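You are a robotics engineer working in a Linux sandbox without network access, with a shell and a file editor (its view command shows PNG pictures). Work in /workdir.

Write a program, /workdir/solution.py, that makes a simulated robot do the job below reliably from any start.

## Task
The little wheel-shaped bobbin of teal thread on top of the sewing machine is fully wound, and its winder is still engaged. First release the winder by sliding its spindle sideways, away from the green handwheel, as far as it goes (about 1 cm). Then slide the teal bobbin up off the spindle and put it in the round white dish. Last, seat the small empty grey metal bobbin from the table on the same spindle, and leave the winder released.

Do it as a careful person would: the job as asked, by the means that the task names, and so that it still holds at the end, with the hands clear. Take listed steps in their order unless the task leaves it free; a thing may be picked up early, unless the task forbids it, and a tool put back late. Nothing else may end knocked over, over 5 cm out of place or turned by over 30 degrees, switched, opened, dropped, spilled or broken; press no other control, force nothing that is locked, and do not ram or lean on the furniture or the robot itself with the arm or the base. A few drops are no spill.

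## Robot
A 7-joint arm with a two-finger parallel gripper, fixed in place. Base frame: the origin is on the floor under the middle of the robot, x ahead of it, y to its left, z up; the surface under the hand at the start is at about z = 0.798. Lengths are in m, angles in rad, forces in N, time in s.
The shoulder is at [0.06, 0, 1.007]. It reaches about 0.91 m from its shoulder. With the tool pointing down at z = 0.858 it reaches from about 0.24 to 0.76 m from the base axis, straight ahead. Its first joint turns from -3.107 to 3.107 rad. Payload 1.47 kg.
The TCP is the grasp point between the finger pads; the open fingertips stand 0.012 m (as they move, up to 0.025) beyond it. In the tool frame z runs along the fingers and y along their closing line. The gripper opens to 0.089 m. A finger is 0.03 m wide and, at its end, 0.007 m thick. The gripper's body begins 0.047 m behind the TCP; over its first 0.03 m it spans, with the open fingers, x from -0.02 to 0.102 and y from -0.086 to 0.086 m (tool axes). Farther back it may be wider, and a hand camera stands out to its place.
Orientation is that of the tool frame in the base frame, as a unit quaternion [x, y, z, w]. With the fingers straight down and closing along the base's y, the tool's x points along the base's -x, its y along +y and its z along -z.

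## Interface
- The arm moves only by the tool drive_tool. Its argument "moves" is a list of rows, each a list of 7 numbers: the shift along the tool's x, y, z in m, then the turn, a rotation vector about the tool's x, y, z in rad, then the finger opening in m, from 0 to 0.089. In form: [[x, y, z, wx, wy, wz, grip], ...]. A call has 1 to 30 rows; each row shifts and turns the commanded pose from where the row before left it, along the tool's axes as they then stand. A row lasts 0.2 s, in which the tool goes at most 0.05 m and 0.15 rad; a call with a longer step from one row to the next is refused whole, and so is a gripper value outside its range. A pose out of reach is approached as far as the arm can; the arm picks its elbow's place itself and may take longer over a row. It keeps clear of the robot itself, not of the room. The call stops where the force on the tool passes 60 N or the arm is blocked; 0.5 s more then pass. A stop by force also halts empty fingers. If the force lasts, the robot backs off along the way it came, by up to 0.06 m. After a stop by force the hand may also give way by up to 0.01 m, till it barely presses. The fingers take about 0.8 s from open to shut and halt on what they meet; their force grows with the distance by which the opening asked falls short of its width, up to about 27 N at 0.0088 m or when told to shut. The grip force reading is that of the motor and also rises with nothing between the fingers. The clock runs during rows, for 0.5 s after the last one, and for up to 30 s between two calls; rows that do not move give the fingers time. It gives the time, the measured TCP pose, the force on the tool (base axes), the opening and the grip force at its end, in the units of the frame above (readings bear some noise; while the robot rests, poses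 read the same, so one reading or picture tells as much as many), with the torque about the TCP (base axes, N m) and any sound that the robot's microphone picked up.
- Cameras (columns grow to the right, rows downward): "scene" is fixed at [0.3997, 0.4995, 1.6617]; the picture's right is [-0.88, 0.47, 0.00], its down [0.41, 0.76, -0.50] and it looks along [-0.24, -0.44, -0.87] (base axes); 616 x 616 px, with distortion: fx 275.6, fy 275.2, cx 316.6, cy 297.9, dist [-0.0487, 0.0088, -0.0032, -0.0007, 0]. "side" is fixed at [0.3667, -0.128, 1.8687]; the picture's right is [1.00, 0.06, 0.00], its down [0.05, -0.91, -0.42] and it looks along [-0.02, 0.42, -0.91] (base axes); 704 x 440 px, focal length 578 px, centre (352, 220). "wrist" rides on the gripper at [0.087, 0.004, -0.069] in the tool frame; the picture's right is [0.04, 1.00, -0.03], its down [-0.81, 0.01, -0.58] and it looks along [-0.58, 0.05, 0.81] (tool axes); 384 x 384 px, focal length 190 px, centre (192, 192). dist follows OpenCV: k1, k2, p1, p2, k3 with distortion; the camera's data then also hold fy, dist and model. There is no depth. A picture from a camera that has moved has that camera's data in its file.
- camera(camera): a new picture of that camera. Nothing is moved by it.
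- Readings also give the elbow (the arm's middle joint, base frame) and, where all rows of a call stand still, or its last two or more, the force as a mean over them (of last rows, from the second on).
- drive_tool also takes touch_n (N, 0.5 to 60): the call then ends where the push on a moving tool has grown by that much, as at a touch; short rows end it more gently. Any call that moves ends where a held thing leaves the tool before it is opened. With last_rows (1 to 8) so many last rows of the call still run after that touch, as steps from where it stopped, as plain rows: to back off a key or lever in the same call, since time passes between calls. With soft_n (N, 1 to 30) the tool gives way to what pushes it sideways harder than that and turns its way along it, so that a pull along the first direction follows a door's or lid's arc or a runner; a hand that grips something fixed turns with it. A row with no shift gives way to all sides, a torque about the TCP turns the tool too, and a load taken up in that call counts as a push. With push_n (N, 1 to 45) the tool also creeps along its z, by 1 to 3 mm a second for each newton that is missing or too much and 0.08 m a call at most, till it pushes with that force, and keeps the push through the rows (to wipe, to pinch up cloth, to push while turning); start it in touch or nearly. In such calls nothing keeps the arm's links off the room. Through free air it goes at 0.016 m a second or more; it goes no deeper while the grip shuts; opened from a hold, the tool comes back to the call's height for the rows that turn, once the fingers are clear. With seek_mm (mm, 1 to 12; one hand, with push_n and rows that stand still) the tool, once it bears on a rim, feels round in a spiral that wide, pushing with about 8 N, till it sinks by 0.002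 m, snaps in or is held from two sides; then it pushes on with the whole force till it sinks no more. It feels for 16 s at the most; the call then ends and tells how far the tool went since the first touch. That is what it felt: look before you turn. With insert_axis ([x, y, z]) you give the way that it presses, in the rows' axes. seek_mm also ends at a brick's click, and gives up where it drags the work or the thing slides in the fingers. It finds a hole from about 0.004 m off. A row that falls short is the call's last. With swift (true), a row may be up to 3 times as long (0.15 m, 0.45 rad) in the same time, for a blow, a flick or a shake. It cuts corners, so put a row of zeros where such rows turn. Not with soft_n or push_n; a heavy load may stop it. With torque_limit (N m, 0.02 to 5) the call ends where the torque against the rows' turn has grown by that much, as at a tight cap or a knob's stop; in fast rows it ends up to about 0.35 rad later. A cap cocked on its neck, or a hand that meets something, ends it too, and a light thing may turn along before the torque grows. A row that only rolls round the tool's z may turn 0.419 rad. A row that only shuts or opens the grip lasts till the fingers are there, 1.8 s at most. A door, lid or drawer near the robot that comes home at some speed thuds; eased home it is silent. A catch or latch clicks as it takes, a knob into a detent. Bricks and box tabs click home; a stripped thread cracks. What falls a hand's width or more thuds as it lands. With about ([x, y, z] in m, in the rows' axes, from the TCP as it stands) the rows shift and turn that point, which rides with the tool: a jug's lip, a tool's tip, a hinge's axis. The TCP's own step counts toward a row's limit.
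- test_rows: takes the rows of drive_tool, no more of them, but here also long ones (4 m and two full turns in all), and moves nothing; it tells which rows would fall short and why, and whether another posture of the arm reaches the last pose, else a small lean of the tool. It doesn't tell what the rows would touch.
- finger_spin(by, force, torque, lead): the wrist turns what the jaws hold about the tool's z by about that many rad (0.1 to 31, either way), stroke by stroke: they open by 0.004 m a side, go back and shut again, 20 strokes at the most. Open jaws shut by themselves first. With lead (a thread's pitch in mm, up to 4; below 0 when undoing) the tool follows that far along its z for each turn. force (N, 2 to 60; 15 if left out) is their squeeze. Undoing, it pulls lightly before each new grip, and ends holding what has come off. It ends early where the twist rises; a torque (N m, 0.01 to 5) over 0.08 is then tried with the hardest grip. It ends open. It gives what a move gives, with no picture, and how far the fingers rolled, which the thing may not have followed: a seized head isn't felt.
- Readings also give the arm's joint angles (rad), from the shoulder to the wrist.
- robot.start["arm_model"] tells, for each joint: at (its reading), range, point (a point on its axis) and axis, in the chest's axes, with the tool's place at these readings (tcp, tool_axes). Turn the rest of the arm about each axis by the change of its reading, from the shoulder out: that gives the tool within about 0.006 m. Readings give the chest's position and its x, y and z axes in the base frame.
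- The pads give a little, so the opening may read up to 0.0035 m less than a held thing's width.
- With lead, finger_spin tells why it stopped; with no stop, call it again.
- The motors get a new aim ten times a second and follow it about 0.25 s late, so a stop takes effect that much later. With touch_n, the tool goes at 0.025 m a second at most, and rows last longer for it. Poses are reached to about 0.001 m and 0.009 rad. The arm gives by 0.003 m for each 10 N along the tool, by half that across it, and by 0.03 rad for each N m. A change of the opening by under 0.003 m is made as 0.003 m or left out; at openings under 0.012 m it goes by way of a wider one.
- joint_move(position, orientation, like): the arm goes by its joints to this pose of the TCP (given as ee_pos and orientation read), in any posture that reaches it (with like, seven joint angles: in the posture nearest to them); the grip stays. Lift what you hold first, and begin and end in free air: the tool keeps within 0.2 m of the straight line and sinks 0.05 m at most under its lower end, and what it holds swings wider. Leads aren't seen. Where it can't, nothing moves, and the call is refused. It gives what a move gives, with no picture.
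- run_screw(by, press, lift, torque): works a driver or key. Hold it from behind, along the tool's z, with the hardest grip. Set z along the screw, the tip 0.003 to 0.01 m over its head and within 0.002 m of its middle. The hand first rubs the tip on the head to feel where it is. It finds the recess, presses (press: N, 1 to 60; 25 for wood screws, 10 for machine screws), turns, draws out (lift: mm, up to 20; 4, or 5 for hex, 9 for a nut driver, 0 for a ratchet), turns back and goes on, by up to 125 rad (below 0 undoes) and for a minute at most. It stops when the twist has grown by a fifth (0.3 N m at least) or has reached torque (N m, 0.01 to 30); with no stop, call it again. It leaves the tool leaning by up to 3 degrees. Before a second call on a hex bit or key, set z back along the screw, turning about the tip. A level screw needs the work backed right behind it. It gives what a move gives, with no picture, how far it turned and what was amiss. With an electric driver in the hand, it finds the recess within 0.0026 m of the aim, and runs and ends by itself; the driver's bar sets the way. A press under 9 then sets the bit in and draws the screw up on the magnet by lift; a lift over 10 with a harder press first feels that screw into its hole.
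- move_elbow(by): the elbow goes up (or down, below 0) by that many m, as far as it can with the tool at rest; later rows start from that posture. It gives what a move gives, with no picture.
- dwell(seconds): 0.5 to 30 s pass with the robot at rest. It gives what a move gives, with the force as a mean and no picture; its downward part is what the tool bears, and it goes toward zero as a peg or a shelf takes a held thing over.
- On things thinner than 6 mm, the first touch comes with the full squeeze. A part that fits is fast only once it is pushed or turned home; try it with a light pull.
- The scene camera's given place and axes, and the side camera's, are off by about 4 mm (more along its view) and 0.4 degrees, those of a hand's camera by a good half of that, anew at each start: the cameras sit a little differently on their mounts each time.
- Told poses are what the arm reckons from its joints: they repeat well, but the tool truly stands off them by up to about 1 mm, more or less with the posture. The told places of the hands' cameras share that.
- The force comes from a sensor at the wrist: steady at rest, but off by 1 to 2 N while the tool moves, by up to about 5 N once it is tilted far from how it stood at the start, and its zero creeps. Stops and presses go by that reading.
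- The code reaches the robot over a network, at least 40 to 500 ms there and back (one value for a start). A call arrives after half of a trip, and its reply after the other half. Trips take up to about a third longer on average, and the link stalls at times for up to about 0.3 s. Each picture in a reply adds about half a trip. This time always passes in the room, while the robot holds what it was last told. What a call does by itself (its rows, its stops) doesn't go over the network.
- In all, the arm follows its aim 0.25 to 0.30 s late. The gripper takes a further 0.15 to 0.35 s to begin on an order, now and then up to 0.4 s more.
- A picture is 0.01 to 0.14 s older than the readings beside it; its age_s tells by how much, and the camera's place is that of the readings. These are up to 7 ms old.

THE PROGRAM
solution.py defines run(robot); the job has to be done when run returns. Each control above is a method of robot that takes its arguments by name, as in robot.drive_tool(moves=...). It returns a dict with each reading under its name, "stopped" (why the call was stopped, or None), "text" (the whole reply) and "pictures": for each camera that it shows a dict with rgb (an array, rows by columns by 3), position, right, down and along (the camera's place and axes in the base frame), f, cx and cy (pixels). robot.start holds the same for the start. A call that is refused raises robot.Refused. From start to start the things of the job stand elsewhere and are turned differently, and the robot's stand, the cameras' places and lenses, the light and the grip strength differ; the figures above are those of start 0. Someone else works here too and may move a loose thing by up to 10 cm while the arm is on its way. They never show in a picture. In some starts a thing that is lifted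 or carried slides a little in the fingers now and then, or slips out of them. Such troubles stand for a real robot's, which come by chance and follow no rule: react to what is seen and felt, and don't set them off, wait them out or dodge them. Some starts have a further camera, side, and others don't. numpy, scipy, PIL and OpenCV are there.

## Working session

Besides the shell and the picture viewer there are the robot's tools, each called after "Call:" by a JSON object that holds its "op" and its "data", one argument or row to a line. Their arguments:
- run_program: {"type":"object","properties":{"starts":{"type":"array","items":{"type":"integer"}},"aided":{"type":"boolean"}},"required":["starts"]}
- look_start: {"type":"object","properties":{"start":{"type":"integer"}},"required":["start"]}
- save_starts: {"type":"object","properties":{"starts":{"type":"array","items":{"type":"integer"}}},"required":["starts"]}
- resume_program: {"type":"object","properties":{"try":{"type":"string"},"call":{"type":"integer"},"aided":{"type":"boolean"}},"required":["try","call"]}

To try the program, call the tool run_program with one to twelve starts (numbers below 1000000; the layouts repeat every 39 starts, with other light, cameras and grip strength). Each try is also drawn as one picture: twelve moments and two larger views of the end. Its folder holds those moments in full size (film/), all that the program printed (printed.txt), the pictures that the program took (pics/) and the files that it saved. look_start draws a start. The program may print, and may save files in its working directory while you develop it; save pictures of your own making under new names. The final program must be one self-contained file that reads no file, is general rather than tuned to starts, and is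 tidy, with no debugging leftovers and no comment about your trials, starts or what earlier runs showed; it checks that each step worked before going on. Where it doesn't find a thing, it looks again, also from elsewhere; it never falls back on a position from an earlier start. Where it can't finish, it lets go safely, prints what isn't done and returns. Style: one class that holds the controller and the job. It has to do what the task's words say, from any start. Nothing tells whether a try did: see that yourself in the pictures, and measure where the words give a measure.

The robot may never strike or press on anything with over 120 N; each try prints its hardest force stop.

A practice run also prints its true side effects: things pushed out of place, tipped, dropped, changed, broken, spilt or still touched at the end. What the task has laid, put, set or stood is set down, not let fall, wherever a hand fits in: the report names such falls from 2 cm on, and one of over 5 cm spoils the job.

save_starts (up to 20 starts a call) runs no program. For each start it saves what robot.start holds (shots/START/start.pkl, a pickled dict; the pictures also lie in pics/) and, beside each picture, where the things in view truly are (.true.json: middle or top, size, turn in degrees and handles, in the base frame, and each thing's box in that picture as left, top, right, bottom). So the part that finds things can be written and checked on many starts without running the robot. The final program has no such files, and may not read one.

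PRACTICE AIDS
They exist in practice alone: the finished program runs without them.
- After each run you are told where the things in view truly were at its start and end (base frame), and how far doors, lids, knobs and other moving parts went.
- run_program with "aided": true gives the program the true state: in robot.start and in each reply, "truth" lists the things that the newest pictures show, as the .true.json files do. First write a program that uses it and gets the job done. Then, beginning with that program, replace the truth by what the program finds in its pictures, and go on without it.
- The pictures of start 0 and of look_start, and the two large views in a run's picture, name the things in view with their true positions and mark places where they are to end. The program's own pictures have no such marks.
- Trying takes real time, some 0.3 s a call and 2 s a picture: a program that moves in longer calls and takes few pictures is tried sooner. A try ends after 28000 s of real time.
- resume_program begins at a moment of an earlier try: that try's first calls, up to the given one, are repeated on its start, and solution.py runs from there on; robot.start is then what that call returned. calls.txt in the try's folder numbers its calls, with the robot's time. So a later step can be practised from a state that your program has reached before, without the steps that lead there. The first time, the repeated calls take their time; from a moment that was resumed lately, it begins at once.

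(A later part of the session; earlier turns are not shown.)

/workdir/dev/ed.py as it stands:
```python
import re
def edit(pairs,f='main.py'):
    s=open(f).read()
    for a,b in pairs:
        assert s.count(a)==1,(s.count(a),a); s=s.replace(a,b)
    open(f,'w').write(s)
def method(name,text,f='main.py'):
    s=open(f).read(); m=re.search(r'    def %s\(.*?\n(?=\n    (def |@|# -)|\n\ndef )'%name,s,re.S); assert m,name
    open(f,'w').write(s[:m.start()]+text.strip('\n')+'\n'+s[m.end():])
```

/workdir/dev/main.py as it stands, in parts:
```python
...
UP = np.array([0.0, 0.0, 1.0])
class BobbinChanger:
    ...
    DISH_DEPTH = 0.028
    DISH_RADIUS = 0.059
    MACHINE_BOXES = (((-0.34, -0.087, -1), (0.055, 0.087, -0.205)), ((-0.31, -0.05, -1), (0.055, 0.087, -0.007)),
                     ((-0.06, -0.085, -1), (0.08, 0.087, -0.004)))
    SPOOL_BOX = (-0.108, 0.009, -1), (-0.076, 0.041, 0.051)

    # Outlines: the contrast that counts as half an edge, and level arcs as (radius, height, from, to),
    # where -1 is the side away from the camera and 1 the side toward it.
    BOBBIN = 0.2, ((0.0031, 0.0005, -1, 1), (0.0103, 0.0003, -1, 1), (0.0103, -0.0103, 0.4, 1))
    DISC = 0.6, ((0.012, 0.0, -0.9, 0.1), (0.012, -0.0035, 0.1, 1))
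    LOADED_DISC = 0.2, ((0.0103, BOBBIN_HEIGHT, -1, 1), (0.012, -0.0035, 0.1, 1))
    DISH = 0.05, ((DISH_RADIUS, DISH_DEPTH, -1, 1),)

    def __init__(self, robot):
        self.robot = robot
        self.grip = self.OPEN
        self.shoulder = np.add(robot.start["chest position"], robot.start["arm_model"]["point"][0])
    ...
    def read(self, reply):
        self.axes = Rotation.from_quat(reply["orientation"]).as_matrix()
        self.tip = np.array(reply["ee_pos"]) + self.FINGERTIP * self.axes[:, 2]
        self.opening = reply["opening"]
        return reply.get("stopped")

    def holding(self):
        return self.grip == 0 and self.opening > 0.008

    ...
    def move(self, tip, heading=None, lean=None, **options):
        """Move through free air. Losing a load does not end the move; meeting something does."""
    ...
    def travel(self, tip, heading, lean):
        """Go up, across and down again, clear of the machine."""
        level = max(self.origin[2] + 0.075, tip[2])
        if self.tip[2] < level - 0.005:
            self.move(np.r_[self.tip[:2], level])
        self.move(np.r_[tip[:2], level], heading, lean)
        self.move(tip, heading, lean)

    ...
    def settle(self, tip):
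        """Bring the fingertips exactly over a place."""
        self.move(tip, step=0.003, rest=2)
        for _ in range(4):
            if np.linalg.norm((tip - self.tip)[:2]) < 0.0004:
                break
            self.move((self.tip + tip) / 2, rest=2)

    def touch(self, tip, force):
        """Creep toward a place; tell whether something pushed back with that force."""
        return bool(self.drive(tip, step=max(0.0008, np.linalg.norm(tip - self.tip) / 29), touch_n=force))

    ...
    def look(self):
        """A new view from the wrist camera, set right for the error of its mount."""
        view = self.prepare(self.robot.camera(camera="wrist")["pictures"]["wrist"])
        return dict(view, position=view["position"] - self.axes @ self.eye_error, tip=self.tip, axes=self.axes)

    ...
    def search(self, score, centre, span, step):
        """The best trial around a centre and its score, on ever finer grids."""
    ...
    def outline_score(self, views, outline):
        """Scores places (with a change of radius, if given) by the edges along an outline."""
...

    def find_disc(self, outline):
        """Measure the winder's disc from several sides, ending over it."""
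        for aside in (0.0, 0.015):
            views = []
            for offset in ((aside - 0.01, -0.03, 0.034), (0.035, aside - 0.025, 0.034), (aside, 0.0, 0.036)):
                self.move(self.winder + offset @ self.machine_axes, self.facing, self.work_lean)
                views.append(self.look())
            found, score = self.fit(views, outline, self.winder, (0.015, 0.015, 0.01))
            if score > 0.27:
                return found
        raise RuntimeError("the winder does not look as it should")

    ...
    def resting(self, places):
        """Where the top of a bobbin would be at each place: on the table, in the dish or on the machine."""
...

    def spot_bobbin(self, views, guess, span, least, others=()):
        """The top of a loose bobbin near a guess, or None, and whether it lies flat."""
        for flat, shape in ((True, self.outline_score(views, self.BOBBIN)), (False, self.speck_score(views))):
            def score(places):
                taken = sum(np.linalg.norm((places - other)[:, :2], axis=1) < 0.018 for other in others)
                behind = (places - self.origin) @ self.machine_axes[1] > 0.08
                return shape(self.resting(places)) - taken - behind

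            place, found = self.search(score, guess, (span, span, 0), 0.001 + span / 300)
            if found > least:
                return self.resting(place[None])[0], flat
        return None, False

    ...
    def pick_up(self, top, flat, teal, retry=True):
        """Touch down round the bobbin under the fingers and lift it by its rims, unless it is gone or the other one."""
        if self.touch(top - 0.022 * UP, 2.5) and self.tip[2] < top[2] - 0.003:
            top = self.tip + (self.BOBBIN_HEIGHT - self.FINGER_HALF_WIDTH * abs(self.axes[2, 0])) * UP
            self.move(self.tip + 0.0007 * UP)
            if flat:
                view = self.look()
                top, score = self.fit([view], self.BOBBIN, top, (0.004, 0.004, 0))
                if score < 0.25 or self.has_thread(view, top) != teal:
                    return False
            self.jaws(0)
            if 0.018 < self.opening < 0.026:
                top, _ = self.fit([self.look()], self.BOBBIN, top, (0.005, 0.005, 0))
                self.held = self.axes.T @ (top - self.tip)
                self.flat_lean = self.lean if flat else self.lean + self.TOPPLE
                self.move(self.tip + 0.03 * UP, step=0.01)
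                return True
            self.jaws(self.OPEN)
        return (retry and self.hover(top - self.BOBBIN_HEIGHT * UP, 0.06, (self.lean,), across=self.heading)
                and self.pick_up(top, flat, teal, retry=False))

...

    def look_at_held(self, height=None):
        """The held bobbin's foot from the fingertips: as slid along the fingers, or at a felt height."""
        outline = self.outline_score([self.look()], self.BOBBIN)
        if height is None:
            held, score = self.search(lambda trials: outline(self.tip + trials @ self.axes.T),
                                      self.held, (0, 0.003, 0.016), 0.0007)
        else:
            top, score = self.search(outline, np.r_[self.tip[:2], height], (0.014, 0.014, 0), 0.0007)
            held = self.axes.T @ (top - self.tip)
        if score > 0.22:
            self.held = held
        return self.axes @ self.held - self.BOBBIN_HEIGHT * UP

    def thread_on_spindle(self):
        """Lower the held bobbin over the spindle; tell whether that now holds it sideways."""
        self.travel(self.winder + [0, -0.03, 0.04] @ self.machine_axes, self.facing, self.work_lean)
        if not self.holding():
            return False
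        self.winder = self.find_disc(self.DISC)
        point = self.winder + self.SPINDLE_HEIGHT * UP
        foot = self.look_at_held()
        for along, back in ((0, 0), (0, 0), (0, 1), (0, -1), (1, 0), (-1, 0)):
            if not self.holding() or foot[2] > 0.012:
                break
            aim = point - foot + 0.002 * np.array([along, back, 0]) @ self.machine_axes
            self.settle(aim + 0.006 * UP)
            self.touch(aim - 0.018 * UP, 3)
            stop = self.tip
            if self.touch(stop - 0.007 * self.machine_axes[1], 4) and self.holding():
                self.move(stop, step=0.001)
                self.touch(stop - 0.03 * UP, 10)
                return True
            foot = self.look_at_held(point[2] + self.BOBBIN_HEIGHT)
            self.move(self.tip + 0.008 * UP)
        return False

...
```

```bash
cd /workdir/dev && cp main.py main_v4.py && python3 - <<'E'
from ed import *
method('look_at_held','''
    def look_at_held(self):
        """The held bobbin's foot from the fingertips, as it may have slid along the fingers."""
        outline = self.outline_score([self.look()], self.BOBBIN)
        held, score = self.search(lambda trials: outline(self.tip + trials @ self.axes.T),
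                                  self.held, (0, 0.003, 0.016), 0.0007)
        if score > 0.22:
            self.held = held
        return self.axes @ self.held - self.BOBBIN_HEIGHT * UP
''')
method('thread_on_spindle','''
    def thread_on_spindle(self):
        """Lower the held bobbin over the spindle; tell whether that now holds it sideways."""
        self.travel(self.winder + [0, -0.03, 0.04] @ self.machine_axes, self.facing, self.work_lean)
        if not self.holding():
            return False
        self.winder = self.find_disc(self.DISC)
        for along, back in ((0, 0), (0, -1), (0, 1), (0, 0), (1, 0), (-1, 0), (0, -2), (0, 2)):
            foot = self.look_at_held()
            if not self.holding() or foot[2] > 0.012:
                break
            aim = self.winder + [0.0015 * along, 0.0015 * back, self.SPINDLE_HEIGHT] @ self.machine_axes - foot
            self.settle(aim + 0.006 * UP)
            self.touch(aim - 0.018 * UP, 3)
            stop = self.tip
            if self.touch(stop - 0.007 * self.machine_axes[1], 4) and self.holding():
                self.move(stop, step=0.001)
                self.touch(stop - 0.03 * UP, 10)
                return True
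            self.move(self.tip + 0.008 * UP)
        return False
''')
edit([("((0.0031, 0.0005, -1, 1), (0.0103, 0.0003, -1, 1), (0.0103, -0.0103, 0.4, 1))","((0.0031, 0.0012, -1, 1), (0.0103, 0.001, -1, 1), (0.0103, -0.0096, 0.4, 1))"),
("def find_disc(self, outline):","def find_disc(self, outline, height_span=0.0):"),
("self.winder, (0.015, 0.015, 0.01))","self.winder, (0.015, 0.015, height_span))"),
("""        self.winder = self.find_disc(self.DISC)
        self.origin =""","""        self.winder = self.find_disc(self.DISC, height_span=0.01)
        self.origin ="""),
("""            top = self.tip + (self.BOBBIN_HEIGHT - self.FINGER_HALF_WIDTH * abs(self.axes[2, 0])) * UP
""","""            top = self.tip + (self.BOBBIN_HEIGHT - self.FINGER_HALF_WIDTH * abs(self.axes[2, 0])) * UP
            self.note_felt_height(top)
"""),
("""    def spot_bobbin(self""",'''    def note_felt_height(self, top):
        """Refine the winder's height by that of a loose bobbin's top, as touch is finer than sight."""
        error = top[2] - self.resting(top[None])[0, 2]
        if abs(error) < 0.003:
            self.winder = np.r_[self.winder[:2], self.origin[2] + error]

    def spot_bobbin(self''')])
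E
cat main.py wrap.py > ../solution.py; python3 -c "import ast;ast.parse(open('/workdir/solution.py').read())"
```

```text
(no output)
```

Call:
{"op": "run_program", "data": {
  "starts": [24,45,53,54,55,56,58,59,60,62],
  "aided": true
}}

```text
start 24: the program ran to its end; ended at 193 s after 103 calls; force stops 0; side effects: none; picture: runs/026_start24/film.png
truly, at the start (base frame, m): bobbin winder middle [0.513, 0.319, 1.065], slid to 0.012 (shut 0.0, open 0.012); bobbin middle [0.513, 0.319, 1.078], turned -46.0 degrees; sorting dish top [0.298, 0.208, 0.798], turned -160.0 degrees; empty bobbin middle [0.506, 0.094, 0.797], turned -99.0 degrees; bobbin winder spindle top [0.513, 0.319, 1.065], turned -46.0 degrees; take-up lever middle [0.31, 0.469, 1.047], slid to 0.0001 (shut 0.0, open 0.05); spool of thread middle [0.466, 0.402, 1.092], turned -46.0 degrees; stitch length dial middle [0.456, 0.277, 0.999], turned to -30.0 degrees (shut -90.0, open 90.0); bobbin cover middle [0.296, 0.473, 0.862], slid to 0.0 (shut 0.0, open 0.038)
truly, at the end (base frame, m): bobbin winder middle [0.505, 0.327, 1.065], slid to 0.0 (shut 0.0, open 0.012); bobbin middle [0.297, 0.206, 0.804], turned -33.0 degrees; sorting dish top [0.298, 0.208, 0.798], turned -160.0 degrees; empty bobbin middle [0.505, 0.327, 1.071], turned -68.0 degrees; bobbin winder spindle top [0.505, 0.327, 1.065], turned -46.0 degrees; spool of thread middle [0.466, 0.402, 1.092], turned -46.0 degrees; stitch length dial middle [0.456, 0.277, 0.999], turned to -30.0 degrees (shut -90.0, open 90.0); handwheel middle [0.561, 0.274, 1.006], turned to -0.0 degrees (shut 0.0, open 360.0); take-up lever middle [0.31, 0.469, 1.047], slid to 0.0001 (shut 0.0, open 0.05);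 sewing machine power key middle [0.48, 0.257, 0.913], slid to -0.0 (shut 0.0, open 0.003); sew key middle [0.437, 0.302, 0.913], slid to -0.0 (shut 0.0, open 0.003); sewing machine middle [0.414, 0.42, 0.954], turned -46.0 degrees
truly, parts that move: bobbin winder slides from 0 (shut) to 12 (open) mm: 12 at the start, -0 to 12 on the way, 0 at the end; take-up lever slides from 0 (shut) to 50 (open) mm: 0.1 at the start, 0.1 to 0.1 on the way, 0.1 at the end; stitch length dial turns from -90 (shut) to 90 (open) degrees: -30 at the start, -30 to -30 on the way, -30 at the end; bobbin cover slides from 0 (shut) to 38 (open) mm: 0 at the start, 0 to 0 on the way, 0 at the end; handwheel turns from 0 (shut) to 360 (open) degrees: -0 at the start, -0 to -0 on the way, -0 at the end; reverse key slides from 0 (shut) to 3 (open) mm: -0 at the start, -0 to -0 on the way, -0 at the end; sewing machine power key slides from 0 (shut) to 3 (open) mm: -0 at the start, -0 to -0 on the way, -0 at the end; sew key slides from 0 (shut) to 3 (open) mm: -0 at the start, -0 to -0 on the way, -0 at the end

start 45: the program ran to its end; ended at 214 s after 119 calls; force stops 0; side effects: none; picture: runs/026_start45/film.png
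truly, at the start (base frame, m): bobbin winder middle [0.481, 0.352, 1.076], slid to 0.012 (shut 0.0, open 0.012); bobbin middle [0.481, 0.352, 1.089], turned -44.0 degrees; sorting dish top [0.262, 0.297, 0.809], turned 144.0 degrees; empty bobbin middle [0.289, 0.133, 0.808], turned -49.0 degrees; bobbin winder spindle top [0.481, 0.352, 1.076], turned -44.0 degrees; stitch length dial middle [0.425, 0.309, 1.01], turned to -30.0 degrees (shut -90.0, open 90.0); spool of thread middle [0.432, 0.434, 1.103], turned -44.0 degrees; handwheel middle [0.53, 0.309, 1.017], turned to -0.0 degrees (shut 0.0, open 360.0); take-up lever middle [0.274, 0.496, 1.058], slid to 0.0001 (shut 0.0, open 0.05); reverse key middle [0.427, 0.312, 0.924], slid to -0.0 (shut 0.0, open 0.003); sewing machine power key middle [0.45, 0.29, 0.924], slid to -0.0 (shut 0.0, open 0.003); sew key middle [0.405, 0.333, 0.924], slid to -0.0 (shut 0.0, open 0.003); sewing machine middle [0.379, 0.451, 0.965], turned -44.0 degrees
truly, at the end (base frame, m): bobbin winder middle [0.472, 0.36, 1.076], slid to 0.0 (shut 0.0, open 0.012); bobbin middle [0.263, 0.294, 0.815], turned -48.0 degrees; sorting dish top [0.263, 0.297, 0.809], turned 144.0 degrees; empty bobbin middle [0.472, 0.36, 1.082], turned -27.0 degrees; bobbin winder spindle top [0.472, 0.36, 1.076], turned -44.0 degrees; stitch length dial middle [0.425, 0.309, 1.01], turned to -30.0 degrees (shut -90.0, open 90.0); spool of thread middle [0.432, 0.434, 1.103], turned -44.0 degrees; handwheel middle [0.53, 0.309, 1.017], turned to -0.0 degrees (shut 0.0, open 360.0); take-up lever middle [0.274, 0.496, 1.058], slid to 0.0001 (shut 0.0, open 0.05); reverse key middle [0.427, 0.312, 0.924], slid to -0.0 (shut 0.0, open 0.003); sewing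 machine power key middle [0.45, 0.29, 0.924], slid to -0.0 (shut 0.0, open 0.003); sew key middle [0.405, 0.333, 0.924], slid to -0.0 (shut 0.0, open 0.003); sewing machine middle [0.379, 0.451, 0.965], turned -44.0 degrees
truly, parts that move: bobbin winder slides from 0 (shut) to 12 (open) mm: 12 at the start, -0 to 12 on the way, 0 at the end; stitch length dial turns from -90 (shut) to 90 (open) degrees: -30 at the start, -30 to -30 on the way, -30 at the end; handwheel turns from 0 (shut) to 360 (open) degrees: -0 at the start, -0 to -0 on the way, -0 at the end; take-up lever slides from 0 (shut) to 50 (open) mm: 0.1 at the start, 0.1 to 0.1 on the way, 0.1 at the end; reverse key slides from 0 (shut) to 3 (open) mm: -0 at the start, -0 to -0 on the way, -0 at the end; sewing machine power key slides from 0 (shut) to 3 (open) mm: -0 at the start, -0 to -0 on the way, -0 at the end; sew key slides from 0 (shut) to 3 (open) mm: -0 at the start, -0 to -0 on the way, -0 at the end; bobbin cover slides from 0 (shut) to 38 (open) mm: 0 at the start, 0 to 0 on the way, 0 at the end

start 53: the program ran to its end; ended at 185 s after 101 calls; force stops 0; side effects: none; picture: runs/026_start53/film.png
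truly, at the start (base frame, m): bobbin winder middle [0.473, 0.392, 1.073], slid to 0.012 (shut 0.0, open 0.012); bobbin middle [0.473, 0.392, 1.086], turned -41.0 degrees; sorting dish top [0.252, 0.283, 0.806], turned -108.0 degrees; empty bobbin middle [0.51, 0.171, 0.804], turned 9.0 degrees; bobbin winder spindle top [0.473, 0.392, 1.073], turned -41.0 degrees; stitch length dial middle [0.419, 0.346, 1.006], turned to -30.0 degrees (shut -90.0, open 90.0); spool of thread middle [0.42, 0.471, 1.1], turned -41.0 degrees; handwheel middle [0.524, 0.352, 1.013], turned to -0.0 degrees (shut 0.0, open 360.0); reverse key middle [0.421, 0.349, 0.92], slid to -0.0 (shut 0.0, open 0.003); sew key middle [0.398, 0.369, 0.92], slid to -0.0 (shut 0.0, open 0.003); sewing machine power key middle [0.445, 0.328, 0.92], slid to -0.0 (shut 0.0, open 0.003); sewing machine middle [0.366, 0.486, 0.962], turned -41.0 degrees; presser foot lever middle [0.338, 0.53, 0.944], turned to -0.0 degrees (shut 0.0, open 50.0); sorting dish middle [0.252, 0.283, 0.817], turned -108.0 degrees
truly, at the end (base frame, m): bobbin winder middle [0.464, 0.4, 1.073], slid to 0.0 (shut 0.0, open 0.012); bobbin middle [0.251, 0.281, 0.811], turned -34.0 degrees; sorting dish top [0.252, 0.283, 0.806], turned -108.0 degrees; empty bobbin middle [0.464, 0.4, 1.079], turned 36.0 degrees; bobbin winder spindle top [0.464, 0.4, 1.073], turned -41.0 degrees; stitch length dial middle [0.419, 0.346, 1.006], turned to -30.0 degrees (shut -90.0, open 90.0); spool of thread middle [0.42, 0.471, 1.1], turned -41.0 degrees; handwheel middle [0.524, 0.352, 1.013], turned to -0.0 degrees (shut 0.0, open 360.0); take-up lever middle [0.259, 0.526, 1.054], slid to 0.0001 (shut 0.0, open 0.05); sewing machine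 power key middle [0.445, 0.328, 0.92], slid to -0.0 (shut 0.0, open 0.003); sew key middle [0.398, 0.369, 0.92], slid to -0.0 (shut 0.0, open 0.003); sewing machine middle [0.366, 0.486, 0.962], turned -41.0 degrees; presser foot lever middle [0.338, 0.53, 0.944], turned to -0.0 degrees (shut 0.0, open 50.0)
truly, parts that move: bobbin winder slides from 0 (shut) to 12 (open) mm: 12 at the start, -0 to 12 on the way, 0 at the end; stitch length dial turns from -90 (shut) to 90 (open) degrees: -30 at the start, -30 to -30 on the way, -30 at the end; handwheel turns from 0 (shut) to 360 (open) degrees: -0 at the start, -0 to -0 on the way, -0 at the end; reverse key slides from 0 (shut) to 3 (open) mm: -0 at the start, -0 to -0 on the way, -0 at the end; sew key slides from 0 (shut) to 3 (open) mm: -0 at the start, -0 to -0 on the way, -0 at the end; sewing machine power key slides from 0 (shut) to 3 (open) mm: -0 at the start, -0 to -0 on the way, -0 at the end; presser foot lever turns from 0 (shut) to 50 (open) degrees: -0 at the start, -0 to -0 on the way, -0 at the end; bobbin cover slides from 0 (shut) to 38 (open) mm: 0 at the start, 0 to 0 on the way, 0 at the end

start 54: the program ran to its end; ended at 204 s after 114 calls; force stops 0; side effects: none; picture: runs/026_start54/film.png
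truly, at the start (base frame, m): bobbin winder middle [0.516, 0.356, 1.082], slid to 0.012 (shut 0.0, open 0.012); bobbin middle [0.516, 0.356, 1.095], turned -49.0 degrees; sorting dish top [0.326, 0.3, 0.815], turned 153.0 degrees; empty bobbin middle [0.468, 0.14, 0.813], turned -13.0 degrees; bobbin winder spindle top [0.516, 0.356, 1.082], turned -49.0 degrees; stitch length dial middle [0.457, 0.317, 1.016], turned to -30.0 degrees (shut -90.0, open 90.0); handwheel middle [0.561, 0.309, 1.023], turned to -0.0 degrees (shut 0.0, open 360.0); spool of thread middle [0.474, 0.441, 1.109], turned -49.0 degrees; sewing machine power key middle [0.48, 0.296, 0.93], slid to -0.0 (shut 0.0, open 0.003); reverse key middle [0.459, 0.32, 0.93], slid to -0.0 (shut 0.0, open 0.003); sew key middle [0.439, 0.343, 0.93], slid to -0.0 (shut 0.0, open 0.003); felt dusting block middle [0.381, 0.124, 0.821], turned 22.0 degrees
truly, at the end (base frame, m): bobbin winder middle [0.508, 0.365, 1.082], slid to 0.0 (shut 0.0, open 0.012); bobbin middle [0.325, 0.299, 0.82], turned -12.0 degrees; sorting dish top [0.326, 0.301, 0.815], turned 153.0 degrees; empty bobbin middle [0.508, 0.365, 1.088], turned 10.0 degrees; bobbin winder spindle top [0.508, 0.365, 1.082], turned -49.0 degrees; stitch length dial middle [0.457, 0.317, 1.016], turned to -30.0 degrees (shut -90.0, open 90.0); spool of thread middle [0.474, 0.441, 1.109], turned -49.0 degrees; handwheel middle [0.561, 0.309, 1.023], turned to 0.0 degrees (shut 0.0, open 360.0); reverse key middle [0.459, 0.32, 0.93], slid to -0.0 (shut 0.0, open 0.003); sewing machine power key middle [0.48, 0.296, 0.93], slid to -0.0 (shut 0.0, open 0.003); sew key middle [0.439, 0.343, 0.93], slid to -0.0 (shut 0.0, open 0.003); sewing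 machine middle [0.423, 0.463, 0.971], turned -49.0 degrees
truly, parts that move: bobbin winder slides from 0 (shut) to 12 (open) mm: 12 at the start, -0 to 12 on the way, 0 at the end; stitch length dial turns from -90 (shut) to 90 (open) degrees: -30 at the start, -30 to -30 on the way, -30 at the end; handwheel turns from 0 (shut) to 360 (open) degrees: -0 at the start, -0 to -0 on the way, 0 at the end; sewing machine power key slides from 0 (shut) to 3 (open) mm: -0 at the start, -0 to -0 on the way, -0 at the end; reverse key slides from 0 (shut) to 3 (open) mm: -0 at the start, -0 to -0 on the way, -0 at the end; sew key slides from 0 (shut) to 3 (open) mm: -0 at the start, -0 to -0 on the way, -0 at the end; presser foot slides from 0 (shut) to 13 (open) mm: -0 at the start, -0 to -0 on the way, -0 at the end; bobbin cover slides from 0 (shut) to 38 (open) mm: 0 at the start, 0 to 0 on the way, 0 at the end

start 55: the program ran to its end; ended at 196 s after 108 calls; force stops 0; side effects: none; picture: runs/026_start55/film.png
truly, at the start (base frame, m): bobbin winder middle [0.405, 0.416, 1.072], slid to 0.012 (shut 0.0, open 0.012); bobbin middle [0.405, 0.416, 1.084], turned -40.0 degrees; sorting dish top [0.187, 0.357, 0.804], turned 56.0 degrees; empty bobbin middle [0.247, 0.275, 0.803], turned -83.0 degrees; bobbin winder spindle top [0.405, 0.416, 1.072], turned -40.0 degrees; stitch length dial middle [0.353, 0.369, 1.005], turned to -30.0 degrees (shut -90.0, open 90.0); handwheel middle [0.457, 0.377, 1.012], turned to -0.0 degrees (shut 0.0, open 360.0); spool of thread middle [0.35, 0.494, 1.098], turned -40.0 degrees; sewing machine power key middle [0.379, 0.352, 0.919], slid to -0.0 (shut 0.0, open 0.003); reverse key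 middle [0.354, 0.372, 0.919], slid to -0.0 (shut 0.0, open 0.003); sew key middle [0.331, 0.391, 0.919], slid to -0.0 (shut 0.0, open 0.003); sewing machine middle [0.295, 0.507, 0.96], turned -40.0 degrees
truly, at the end (base frame, m): bobbin winder middle [0.402, 0.418, 1.072], slid to 0.0089 (shut 0.0, open 0.012); bobbin middle [0.187, 0.357, 0.81], turned -27.0 degrees; sorting dish top [0.187, 0.357, 0.804], turned 56.0 degrees; empty bobbin middle [0.403, 0.419, 1.077], turned -142.0 degrees; bobbin winder spindle top [0.402, 0.418, 1.072], turned -40.0 degrees; stitch length dial middle [0.353, 0.369, 1.005], turned to -30.0 degrees (shut -90.0, open 90.0); spool of thread middle [0.35, 0.494, 1.098], turned -40.0 degrees; handwheel middle [0.457, 0.377, 1.012], turned to 0.0 degrees (shut 0.0, open 360.0); reverse key middle [0.354, 0.372, 0.919], slid to -0.0 (shut 0.0, open 0.003); sewing machine power key middle [0.379, 0.352, 0.919], slid to -0.0 (shut 0.0, open 0.003); sew key middle [0.331, 0.391, 0.919], slid to -0.0 (shut 0.0, open 0.003); sewing machine middle [0.295, 0.507, 0.96], turned -40.0 degrees; presser foot lever middle [0.267, 0.55, 0.943], turned to -0.0 degrees (shut 0.0, open 50.0)
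truly, parts that move: bobbin winder slides from 0 (shut) to 12 (open) mm: 12 at the start, -0 to 12 on the way, 8.9 at the end; stitch length dial turns from -90 (shut) to 90 (open) degrees: -30 at the start, -30 to -30 on the way, -30 at the end; handwheel turns from 0 (shut) to 360 (open) degrees: -0 at the start, -0 to -0 on the way, 0 at the end; sewing machine power key slides from 0 (shut) to 3 (open) mm: -0 at the start, -0 to -0 on the way, -0 at the end; reverse key slides from 0 (shut) to 3 (open) mm: -0 at the start, -0 to -0 on the way, -0 at the end; sew key slides from 0 (shut) to 3 (open) mm: -0 at the start, -0 to -0 on the way, -0 at the end; presser foot lever turns from 0 (shut) to 50 (open) degrees: -0 at the start, -0 to -0 on the way, -0 at the end; presser foot slides from 0 (shut) to 13 (open) mm: -0 at the start, -0 to -0 on the way, -0 at the end
Stopped: the winder did not come to its stop. Not done: seat the empty bobbin on the released winder.

start 56: the program ran to its end; ended at 224 s after 105 calls; force stops 0; side effects: none; picture: runs/026_start56/film.png
truly, at the start (base frame, m): bobbin winder middle [0.456, 0.481, 1.068], slid to 0.012 (shut 0.0, open 0.012); bobbin middle [0.456, 0.481, 1.08], turned -38.0 degrees; sorting dish top [0.236, 0.371, 0.8], turned 162.0 degrees; empty bobbin middle [0.336, 0.243, 0.799], turned 80.0 degrees; bobbin winder spindle top [0.456, 0.481, 1.068], turned -38.0 degrees; stitch length dial middle [0.405, 0.432, 1.001], turned to -30.0 degrees (shut -90.0, open 90.0); spool of thread middle [0.399, 0.558, 1.094], turned -38.0 degrees; take-up lever middle [0.236, 0.604, 1.049], slid to 0.0001 (shut 0.0, open 0.05); handwheel middle [0.509, 0.443, 1.008], turned to -0.0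 degrees (shut 0.0, open 360.0); sew key middle [0.383, 0.454, 0.915], slid to -0.0 (shut 0.0, open 0.003); reverse key middle [0.406, 0.436, 0.915], slid to -0.0 (shut 0.0, open 0.003); sewing machine power key middle [0.431, 0.416, 0.915], slid to -0.0 (shut 0.0, open 0.003); sewing machine middle [0.345, 0.569, 0.956], turned -38.0 degrees
truly, at the end (base frame, m): bobbin winder middle [0.446, 0.488, 1.068], slid to 0.0 (shut 0.0, open 0.012); bobbin middle [0.236, 0.372, 0.806], turned -25.0 degrees; sorting dish top [0.235, 0.371, 0.8], turned 162.0 degrees; empty bobbin middle [0.446, 0.488, 1.073], turned 90.0 degrees; bobbin winder spindle top [0.446, 0.488, 1.068], turned -38.0 degrees; stitch length dial middle [0.405, 0.432, 1.001], turned to -30.0 degrees (shut -90.0, open 90.0); spool of thread middle [0.399, 0.558, 1.094], turned -38.0 degrees; handwheel middle [0.509, 0.443, 1.008], turned to 0.0 degrees (shut 0.0, open 360.0); take-up lever middle [0.236, 0.604, 1.049], slid to 0.0001 (shut 0.0, open 0.05); reverse key middle [0.406, 0.436, 0.915], slid to -0.0 (shut 0.0, open 0.003); sewing machine power key middle [0.431, 0.416, 0.915], slid to -0.0 (shut 0.0, open 0.003); sew key middle [0.383, 0.454, 0.915], slid to -0.0 (shut 0.0, open 0.003); sewing machine middle [0.345, 0.569, 0.956], turned -38.0 degrees
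truly, parts that move: bobbin winder slides from 0 (shut) to 12 (open) mm: 12 at the start, -0 to 12 on the way, 0 at the end; stitch length dial turns from -90 (shut) to 90 (open) degrees: -30 at the start, -30 to -30 on the way, -30 at the end; take-up lever slides from 0 (shut) to 50 (open) mm: 0.1 at the start, 0.1 to 0.1 on the way, 0.1 at the end; handwheel turns from 0 (shut) to 360 (open) degrees: -0 at the start, -0 to -0 on the way, 0 at the end; sew key slides from 0 (shut) to 3 (open) mm: -0 at the start, -0 to -0 on the way, -0 at the end; reverse key slides from 0 (shut) to 3 (open) mm: -0 at the start, -0 to -0 on the way, -0 at the end; sewing machine power key slides from 0 (shut) to 3 (open) mm: -0 at the start, -0 to -0 on the way, -0 at the end; bobbin cover slides from 0 (shut) to 38 (open) mm: 0 at the start, 0 to 0 on the way, 0 at the end

start 58: the program ran to its end; ended at 243 s after 112 calls; force stops 0; side effects: none; picture: runs/026_start58/film.png
truly, at the start (base frame, m): bobbin winder middle [0.566, 0.313, 1.084], slid to 0.012 (shut 0.0, open 0.012); bobbin middle [0.566, 0.313, 1.097], turned -49.0 degrees; sorting dish top [0.282, 0.212, 0.818], turned -108.0 degrees; empty bobbin middle [0.484, 0.105, 0.816], turned -91.0 degrees; bobbin winder spindle top [0.566, 0.313, 1.084], turned -49.0 degrees
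truly, at the end (base frame, m): bobbin winder middle [0.558, 0.322, 1.084], slid to 0.0 (shut 0.0, open 0.012); bobbin middle [0.28, 0.209, 0.823], turned -48.0 degrees; sorting dish top [0.282, 0.213, 0.818], turned -109.0 degrees; empty bobbin middle [0.558, 0.322, 1.091], turned -126.0 degrees; bobbin winder spindle top [0.558, 0.322, 1.084], turned -49.0 degrees; stitch length dial middle [0.507, 0.275, 1.018], turned to -30.0 degrees (shut -90.0, open 90.0); spool of thread middle [0.524, 0.399, 1.111], turned -49.0 degrees; handwheel middle [0.611, 0.266, 1.025], turned to 0.0 degrees (shut 0.0, open 360.0); sewing machine power key middle [0.529, 0.254, 0.932], slid to -0.0 (shut 0.0, open 0.003); sew key middle [0.489, 0.3, 0.932], slid to -0.0 (shut 0.0, open 0.003); sewing machine middle [0.473, 0.42, 0.973], turned -49.0 degrees
truly, parts that move: bobbin winder slides from 0 (shut) to 12 (open) mm: 12 at the start, -0 to 12 on the way, 0 at the end; stitch length dial turns from -90 (shut) to 90 (open) degrees: -30 at the start, -30 to -30 on the way, -30 at the end; handwheel turns from 0 (shut) to 360 (open) degrees: -0 at the start, -0 to -0 on the way, 0 at the end; sew key slides from 0 (shut) to 3 (open) mm: -0 at the start, -0 to -0 on the way, -0 at the end; bobbin cover slides from 0 (shut) to 38 (open) mm: 0 at the start, 0 to 0 on the way, 0 at the end; sewing machine power key slides from 0 (shut) to 3 (open) mm: -0 at the start, -0 to -0 on the way, -0 at the end; reverse key slides from 0 (shut) to 3 (open) mm: -0 at the start, -0 to -0 on the way, -0 at the end

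start 59: the program ran to its end; ended at 257 s after 140 calls; force stops 0; side effects: none; picture: runs/026_start59/film.png
truly, at the start (base frame, m): bobbin winder middle [0.526, 0.353, 1.065], slid to 0.012 (shut 0.0, open 0.012); bobbin middle [0.526, 0.353, 1.078], turned -47.0 degrees; sorting dish top [0.362, 0.241, 0.797], turned 144.0 degrees; empty bobbin middle [0.453, 0.213, 0.796], turned -39.0 degrees; bobbin winder spindle top [0.526, 0.353, 1.065], turned -47.0 degrees; take-up lever middle [0.327, 0.507, 1.046], slid to 0.0001 (shut 0.0, open 0.05)
truly, at the end (base frame, m): bobbin winder middle [0.518, 0.362, 1.065], slid to 0.0 (shut 0.0, open 0.012); bobbin middle [0.363, 0.245, 0.803], turned -19.0 degrees; sorting dish top [0.362, 0.241, 0.797], turned 144.0 degrees; empty bobbin middle [0.518, 0.362, 1.07], turned -55.0 degrees; bobbin winder spindle top [0.518, 0.362, 1.065], turned -47.0 degrees; stitch length dial middle [0.468, 0.312, 0.998], turned to -30.0 degrees (shut -90.0, open 90.0); spool of thread middle [0.482, 0.437, 1.091], turned -47.0 degrees; handwheel middle [0.573, 0.307, 1.005], turned to -0.0 degrees (shut 0.0, open 360.0); take-up lever middle [0.327, 0.507, 1.046], slid to 0.0001 (shut 0.0, open 0.05); reverse key middle [0.47, 0.315, 0.912], slid to -0.0 (shut 0.0, open 0.003); sewing machine power key middle [0.492, 0.292, 0.912], slid to -0.0 (shut 0.0, open 0.003); sew key middle [0.45, 0.337, 0.912], slid to -0.0 (shut 0.0, open 0.003); sewing machine middle [0.429, 0.456, 0.953], turned -47.0 degrees
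truly, parts that move: bobbin winder slides from 0 (shut) to 12 (open) mm: 12 at the start, -0 to 12 on the way, 0 at the end; take-up lever slides from 0 (shut) to 50 (open) mm: 0.1 at the start, 0.1 to 0.1 on the way, 0.1 at the end; stitch length dial turns from -90 (shut) to 90 (open) degrees: -30 at the start, -30 to -30 on the way, -30 at the end; handwheel turns from 0 (shut) to 360 (open) degrees: -0 at the start, -0 to -0 on the way, -0 at the end; sew key slides from 0 (shut) to 3 (open) mm: -0 at the start, -0 to -0 on the way, -0 at the end; reverse key slides from 0 (shut) to 3 (open) mm: -0 at the start, -0 to -0 on the way, -0 at the end; sewing machine power key slides from 0 (shut) to 3 (open) mm: -0 at the start, -0 to -0 on the way, -0 at the end; bobbin cover slides from 0 (shut) to 38 (open) mm: 0 at the start, 0 to 0 on the way, 0 at the end

start 60: the program ran to its end; ended at 203 s after 102 calls; force stops 0; side effects: none; picture: runs/026_start60/film.png
truly, at the start (base frame, m): bobbin winder middle [0.656, -0.028, 1.082], slid to 0.012 (shut 0.0, open 0.012); bobbin middle [0.656, -0.028, 1.095], turned -88.0 degrees; sorting dish top [0.48, 0.114, 0.814], turned 120.0 degrees; empty bobbin middle [0.378, -0.013, 0.813], turned -108.0 degrees; bobbin winder spindle top [0.656, -0.028, 1.082], turned -88.0 degrees; stitch length dial middle [0.586, -0.021, 1.015], turned to -30.0 degrees (shut -90.0, open 90.0); spool of thread middle [0.677, 0.065, 1.109], turned -88.0 degrees; handwheel middle [0.662, -0.093, 1.022], turned to -0.0 degrees (shut 0.0, open 360.0); sewing machine power key middle [0.591, -0.052, 0.929], slid to -0.0 (shut 0.0, open 0.003); reverse key middle [0.589, -0.02, 0.929], slid to -0.0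 (shut 0.0, open 0.003); sew key middle [0.588, 0.01, 0.929], slid to -0.0 (shut 0.0, open 0.003)
truly, at the end (base frame, m): bobbin winder middle [0.656, -0.016, 1.082], slid to 0.0 (shut 0.0, open 0.012); bobbin middle [0.477, 0.112, 0.82], turned -64.0 degrees; sorting dish top [0.48, 0.114, 0.814], turned 120.0 degrees; empty bobbin middle [0.656, -0.017, 1.088], turned -104.0 degrees; bobbin winder spindle top [0.656, -0.016, 1.082], turned -88.0 degrees; stitch length dial middle [0.586, -0.021, 1.015], turned to -30.0 degrees (shut -90.0, open 90.0); spool of thread middle [0.677, 0.065, 1.109], turned -88.0 degrees; handwheel middle [0.662, -0.093, 1.022], turned to -0.0 degrees (shut 0.0, open 360.0); reverse key middle [0.589, -0.02, 0.929], slid to -0.0 (shut 0.0, open 0.003); sewing machine power key middle [0.591, -0.052, 0.929], slid to -0.0 (shut 0.0, open 0.003); sew key middle [0.588, 0.01, 0.929], slid to -0.0 (shut 0.0, open 0.003); sewing machine middle [0.65, 0.113, 0.971], turned -88.0 degrees
truly, parts that move: bobbin winder slides from 0 (shut) to 12 (open) mm: 12 at the start, -0 to 12 on the way, 0 at the end; stitch length dial turns from -90 (shut) to 90 (open) degrees: -30 at the start, -30 to -30 on the way, -30 at the end; handwheel turns from 0 (shut) to 360 (open) degrees: -0 at the start, -0 to -0 on the way, -0 at the end; sewing machine power key slides from 0 (shut) to 3 (open) mm: -0 at the start, -0 to -0 on the way, -0 at the end; reverse key slides from 0 (shut) to 3 (open) mm: -0 at the start, -0 to -0 on the way, -0 at the end; sew key slides from 0 (shut) to 3 (open) mm: -0 at the start, -0 to -0 on the way, -0 at the end; presser foot lever turns from 0 (shut) to 50 (open) degrees: -0 at the start, -0 to -0 on the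 way, -0 at the end; presser foot slides from 0 (shut) to 13 (open) mm: -0 at the start, -0 to -0 on the way, -0 at the end

start 62: the program ran to its end; ended at 178 s after 99 calls; force stops 0; side effects: none; picture: runs/026_start62/film.png
truly, at the start (base frame, m): bobbin winder middle [0.463, 0.416, 1.068], slid to 0.012 (shut 0.0, open 0.012); bobbin middle [0.462, 0.416, 1.081], turned -43.0 degrees; sorting dish top [0.242, 0.272, 0.801], turned 124.0 degrees; empty bobbin middle [0.405, 0.222, 0.8], turned -116.0 degrees; bobbin winder spindle top [0.463, 0.416, 1.068], turned -43.0 degrees; spool of thread middle [0.412, 0.497, 1.095], turned -43.0 degrees; stitch length dial middle [0.408, 0.372, 1.002], turned to -30.0 degrees (shut -90.0, open 90.0); sew key middle [0.387, 0.395, 0.916], slid to -0.0 (shut 0.0, open 0.003); reverse key middle [0.409, 0.375, 0.916], slid to -0.0 (shut 0.0, open 0.003); sewing machine middle [0.359, 0.513, 0.957], turned -43.0 degrees; handwheel middle [0.512, 0.374, 1.009], turned to -0.0 degrees (shut 0.0, open 360.0); sewing machine power key middle [0.433, 0.353, 0.916], slid to -0.0 (shut 0.0, open 0.003)
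truly, at the end (base frame, m): bobbin winder middle [0.454, 0.424, 1.068], slid to 0.0 (shut 0.0, open 0.012); bobbin middle [0.244, 0.271, 0.807], turned -33.0 degrees; sorting dish top [0.242, 0.272, 0.801], turned 124.0 degrees; empty bobbin middle [0.454, 0.424, 1.074], turned -88.0 degrees; bobbin winder spindle top [0.454, 0.424, 1.068], turned -43.0 degrees; spool of thread middle [0.412, 0.497, 1.095], turned -43.0 degrees; stitch length dial middle [0.408, 0.372, 1.002], turned to -30.0 degrees (shut -90.0, open 90.0); handwheel middle [0.512, 0.374, 1.009], turned to -0.0 degrees (shut 0.0, open 360.0); sewing machine power key middle [0.433, 0.353, 0.916], slid to -0.0 (shut 0.0, open 0.003); sew key middle [0.387, 0.395, 0.916], slid to -0.0 (shut 0.0, open 0.003); sewing machine middle [0.359, 0.513, 0.957], turned -43.0 degrees
truly, parts that move: bobbin winder slides from 0 (shut) to 12 (open) mm: 12 at the start, -0 to 12 on the way, 0 at the end; stitch length dial turns from -90 (shut) to 90 (open) degrees: -30 at the start, -30 to -30 on the way, -30 at the end; sew key slides from 0 (shut) to 3 (open) mm: -0 at the start, -0 to -0 on the way, -0 at the end; reverse key slides from 0 (shut) to 3 (open) mm: -0 at the start, -0 to -0 on the way, -0 at the end; handwheel turns from 0 (shut) to 360 (open) degrees: -0 at the start, -0 to -0 on the way, -0 at the end; sewing machine power key slides from 0 (shut) to 3 (open) mm: -0 at the start, -0 to -0 on the way, -0 at the end; bobbin cover slides from 0 (shut) to 38 (open) mm: 0 at the start, 0 to 0 on the way, 0 at the end
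```

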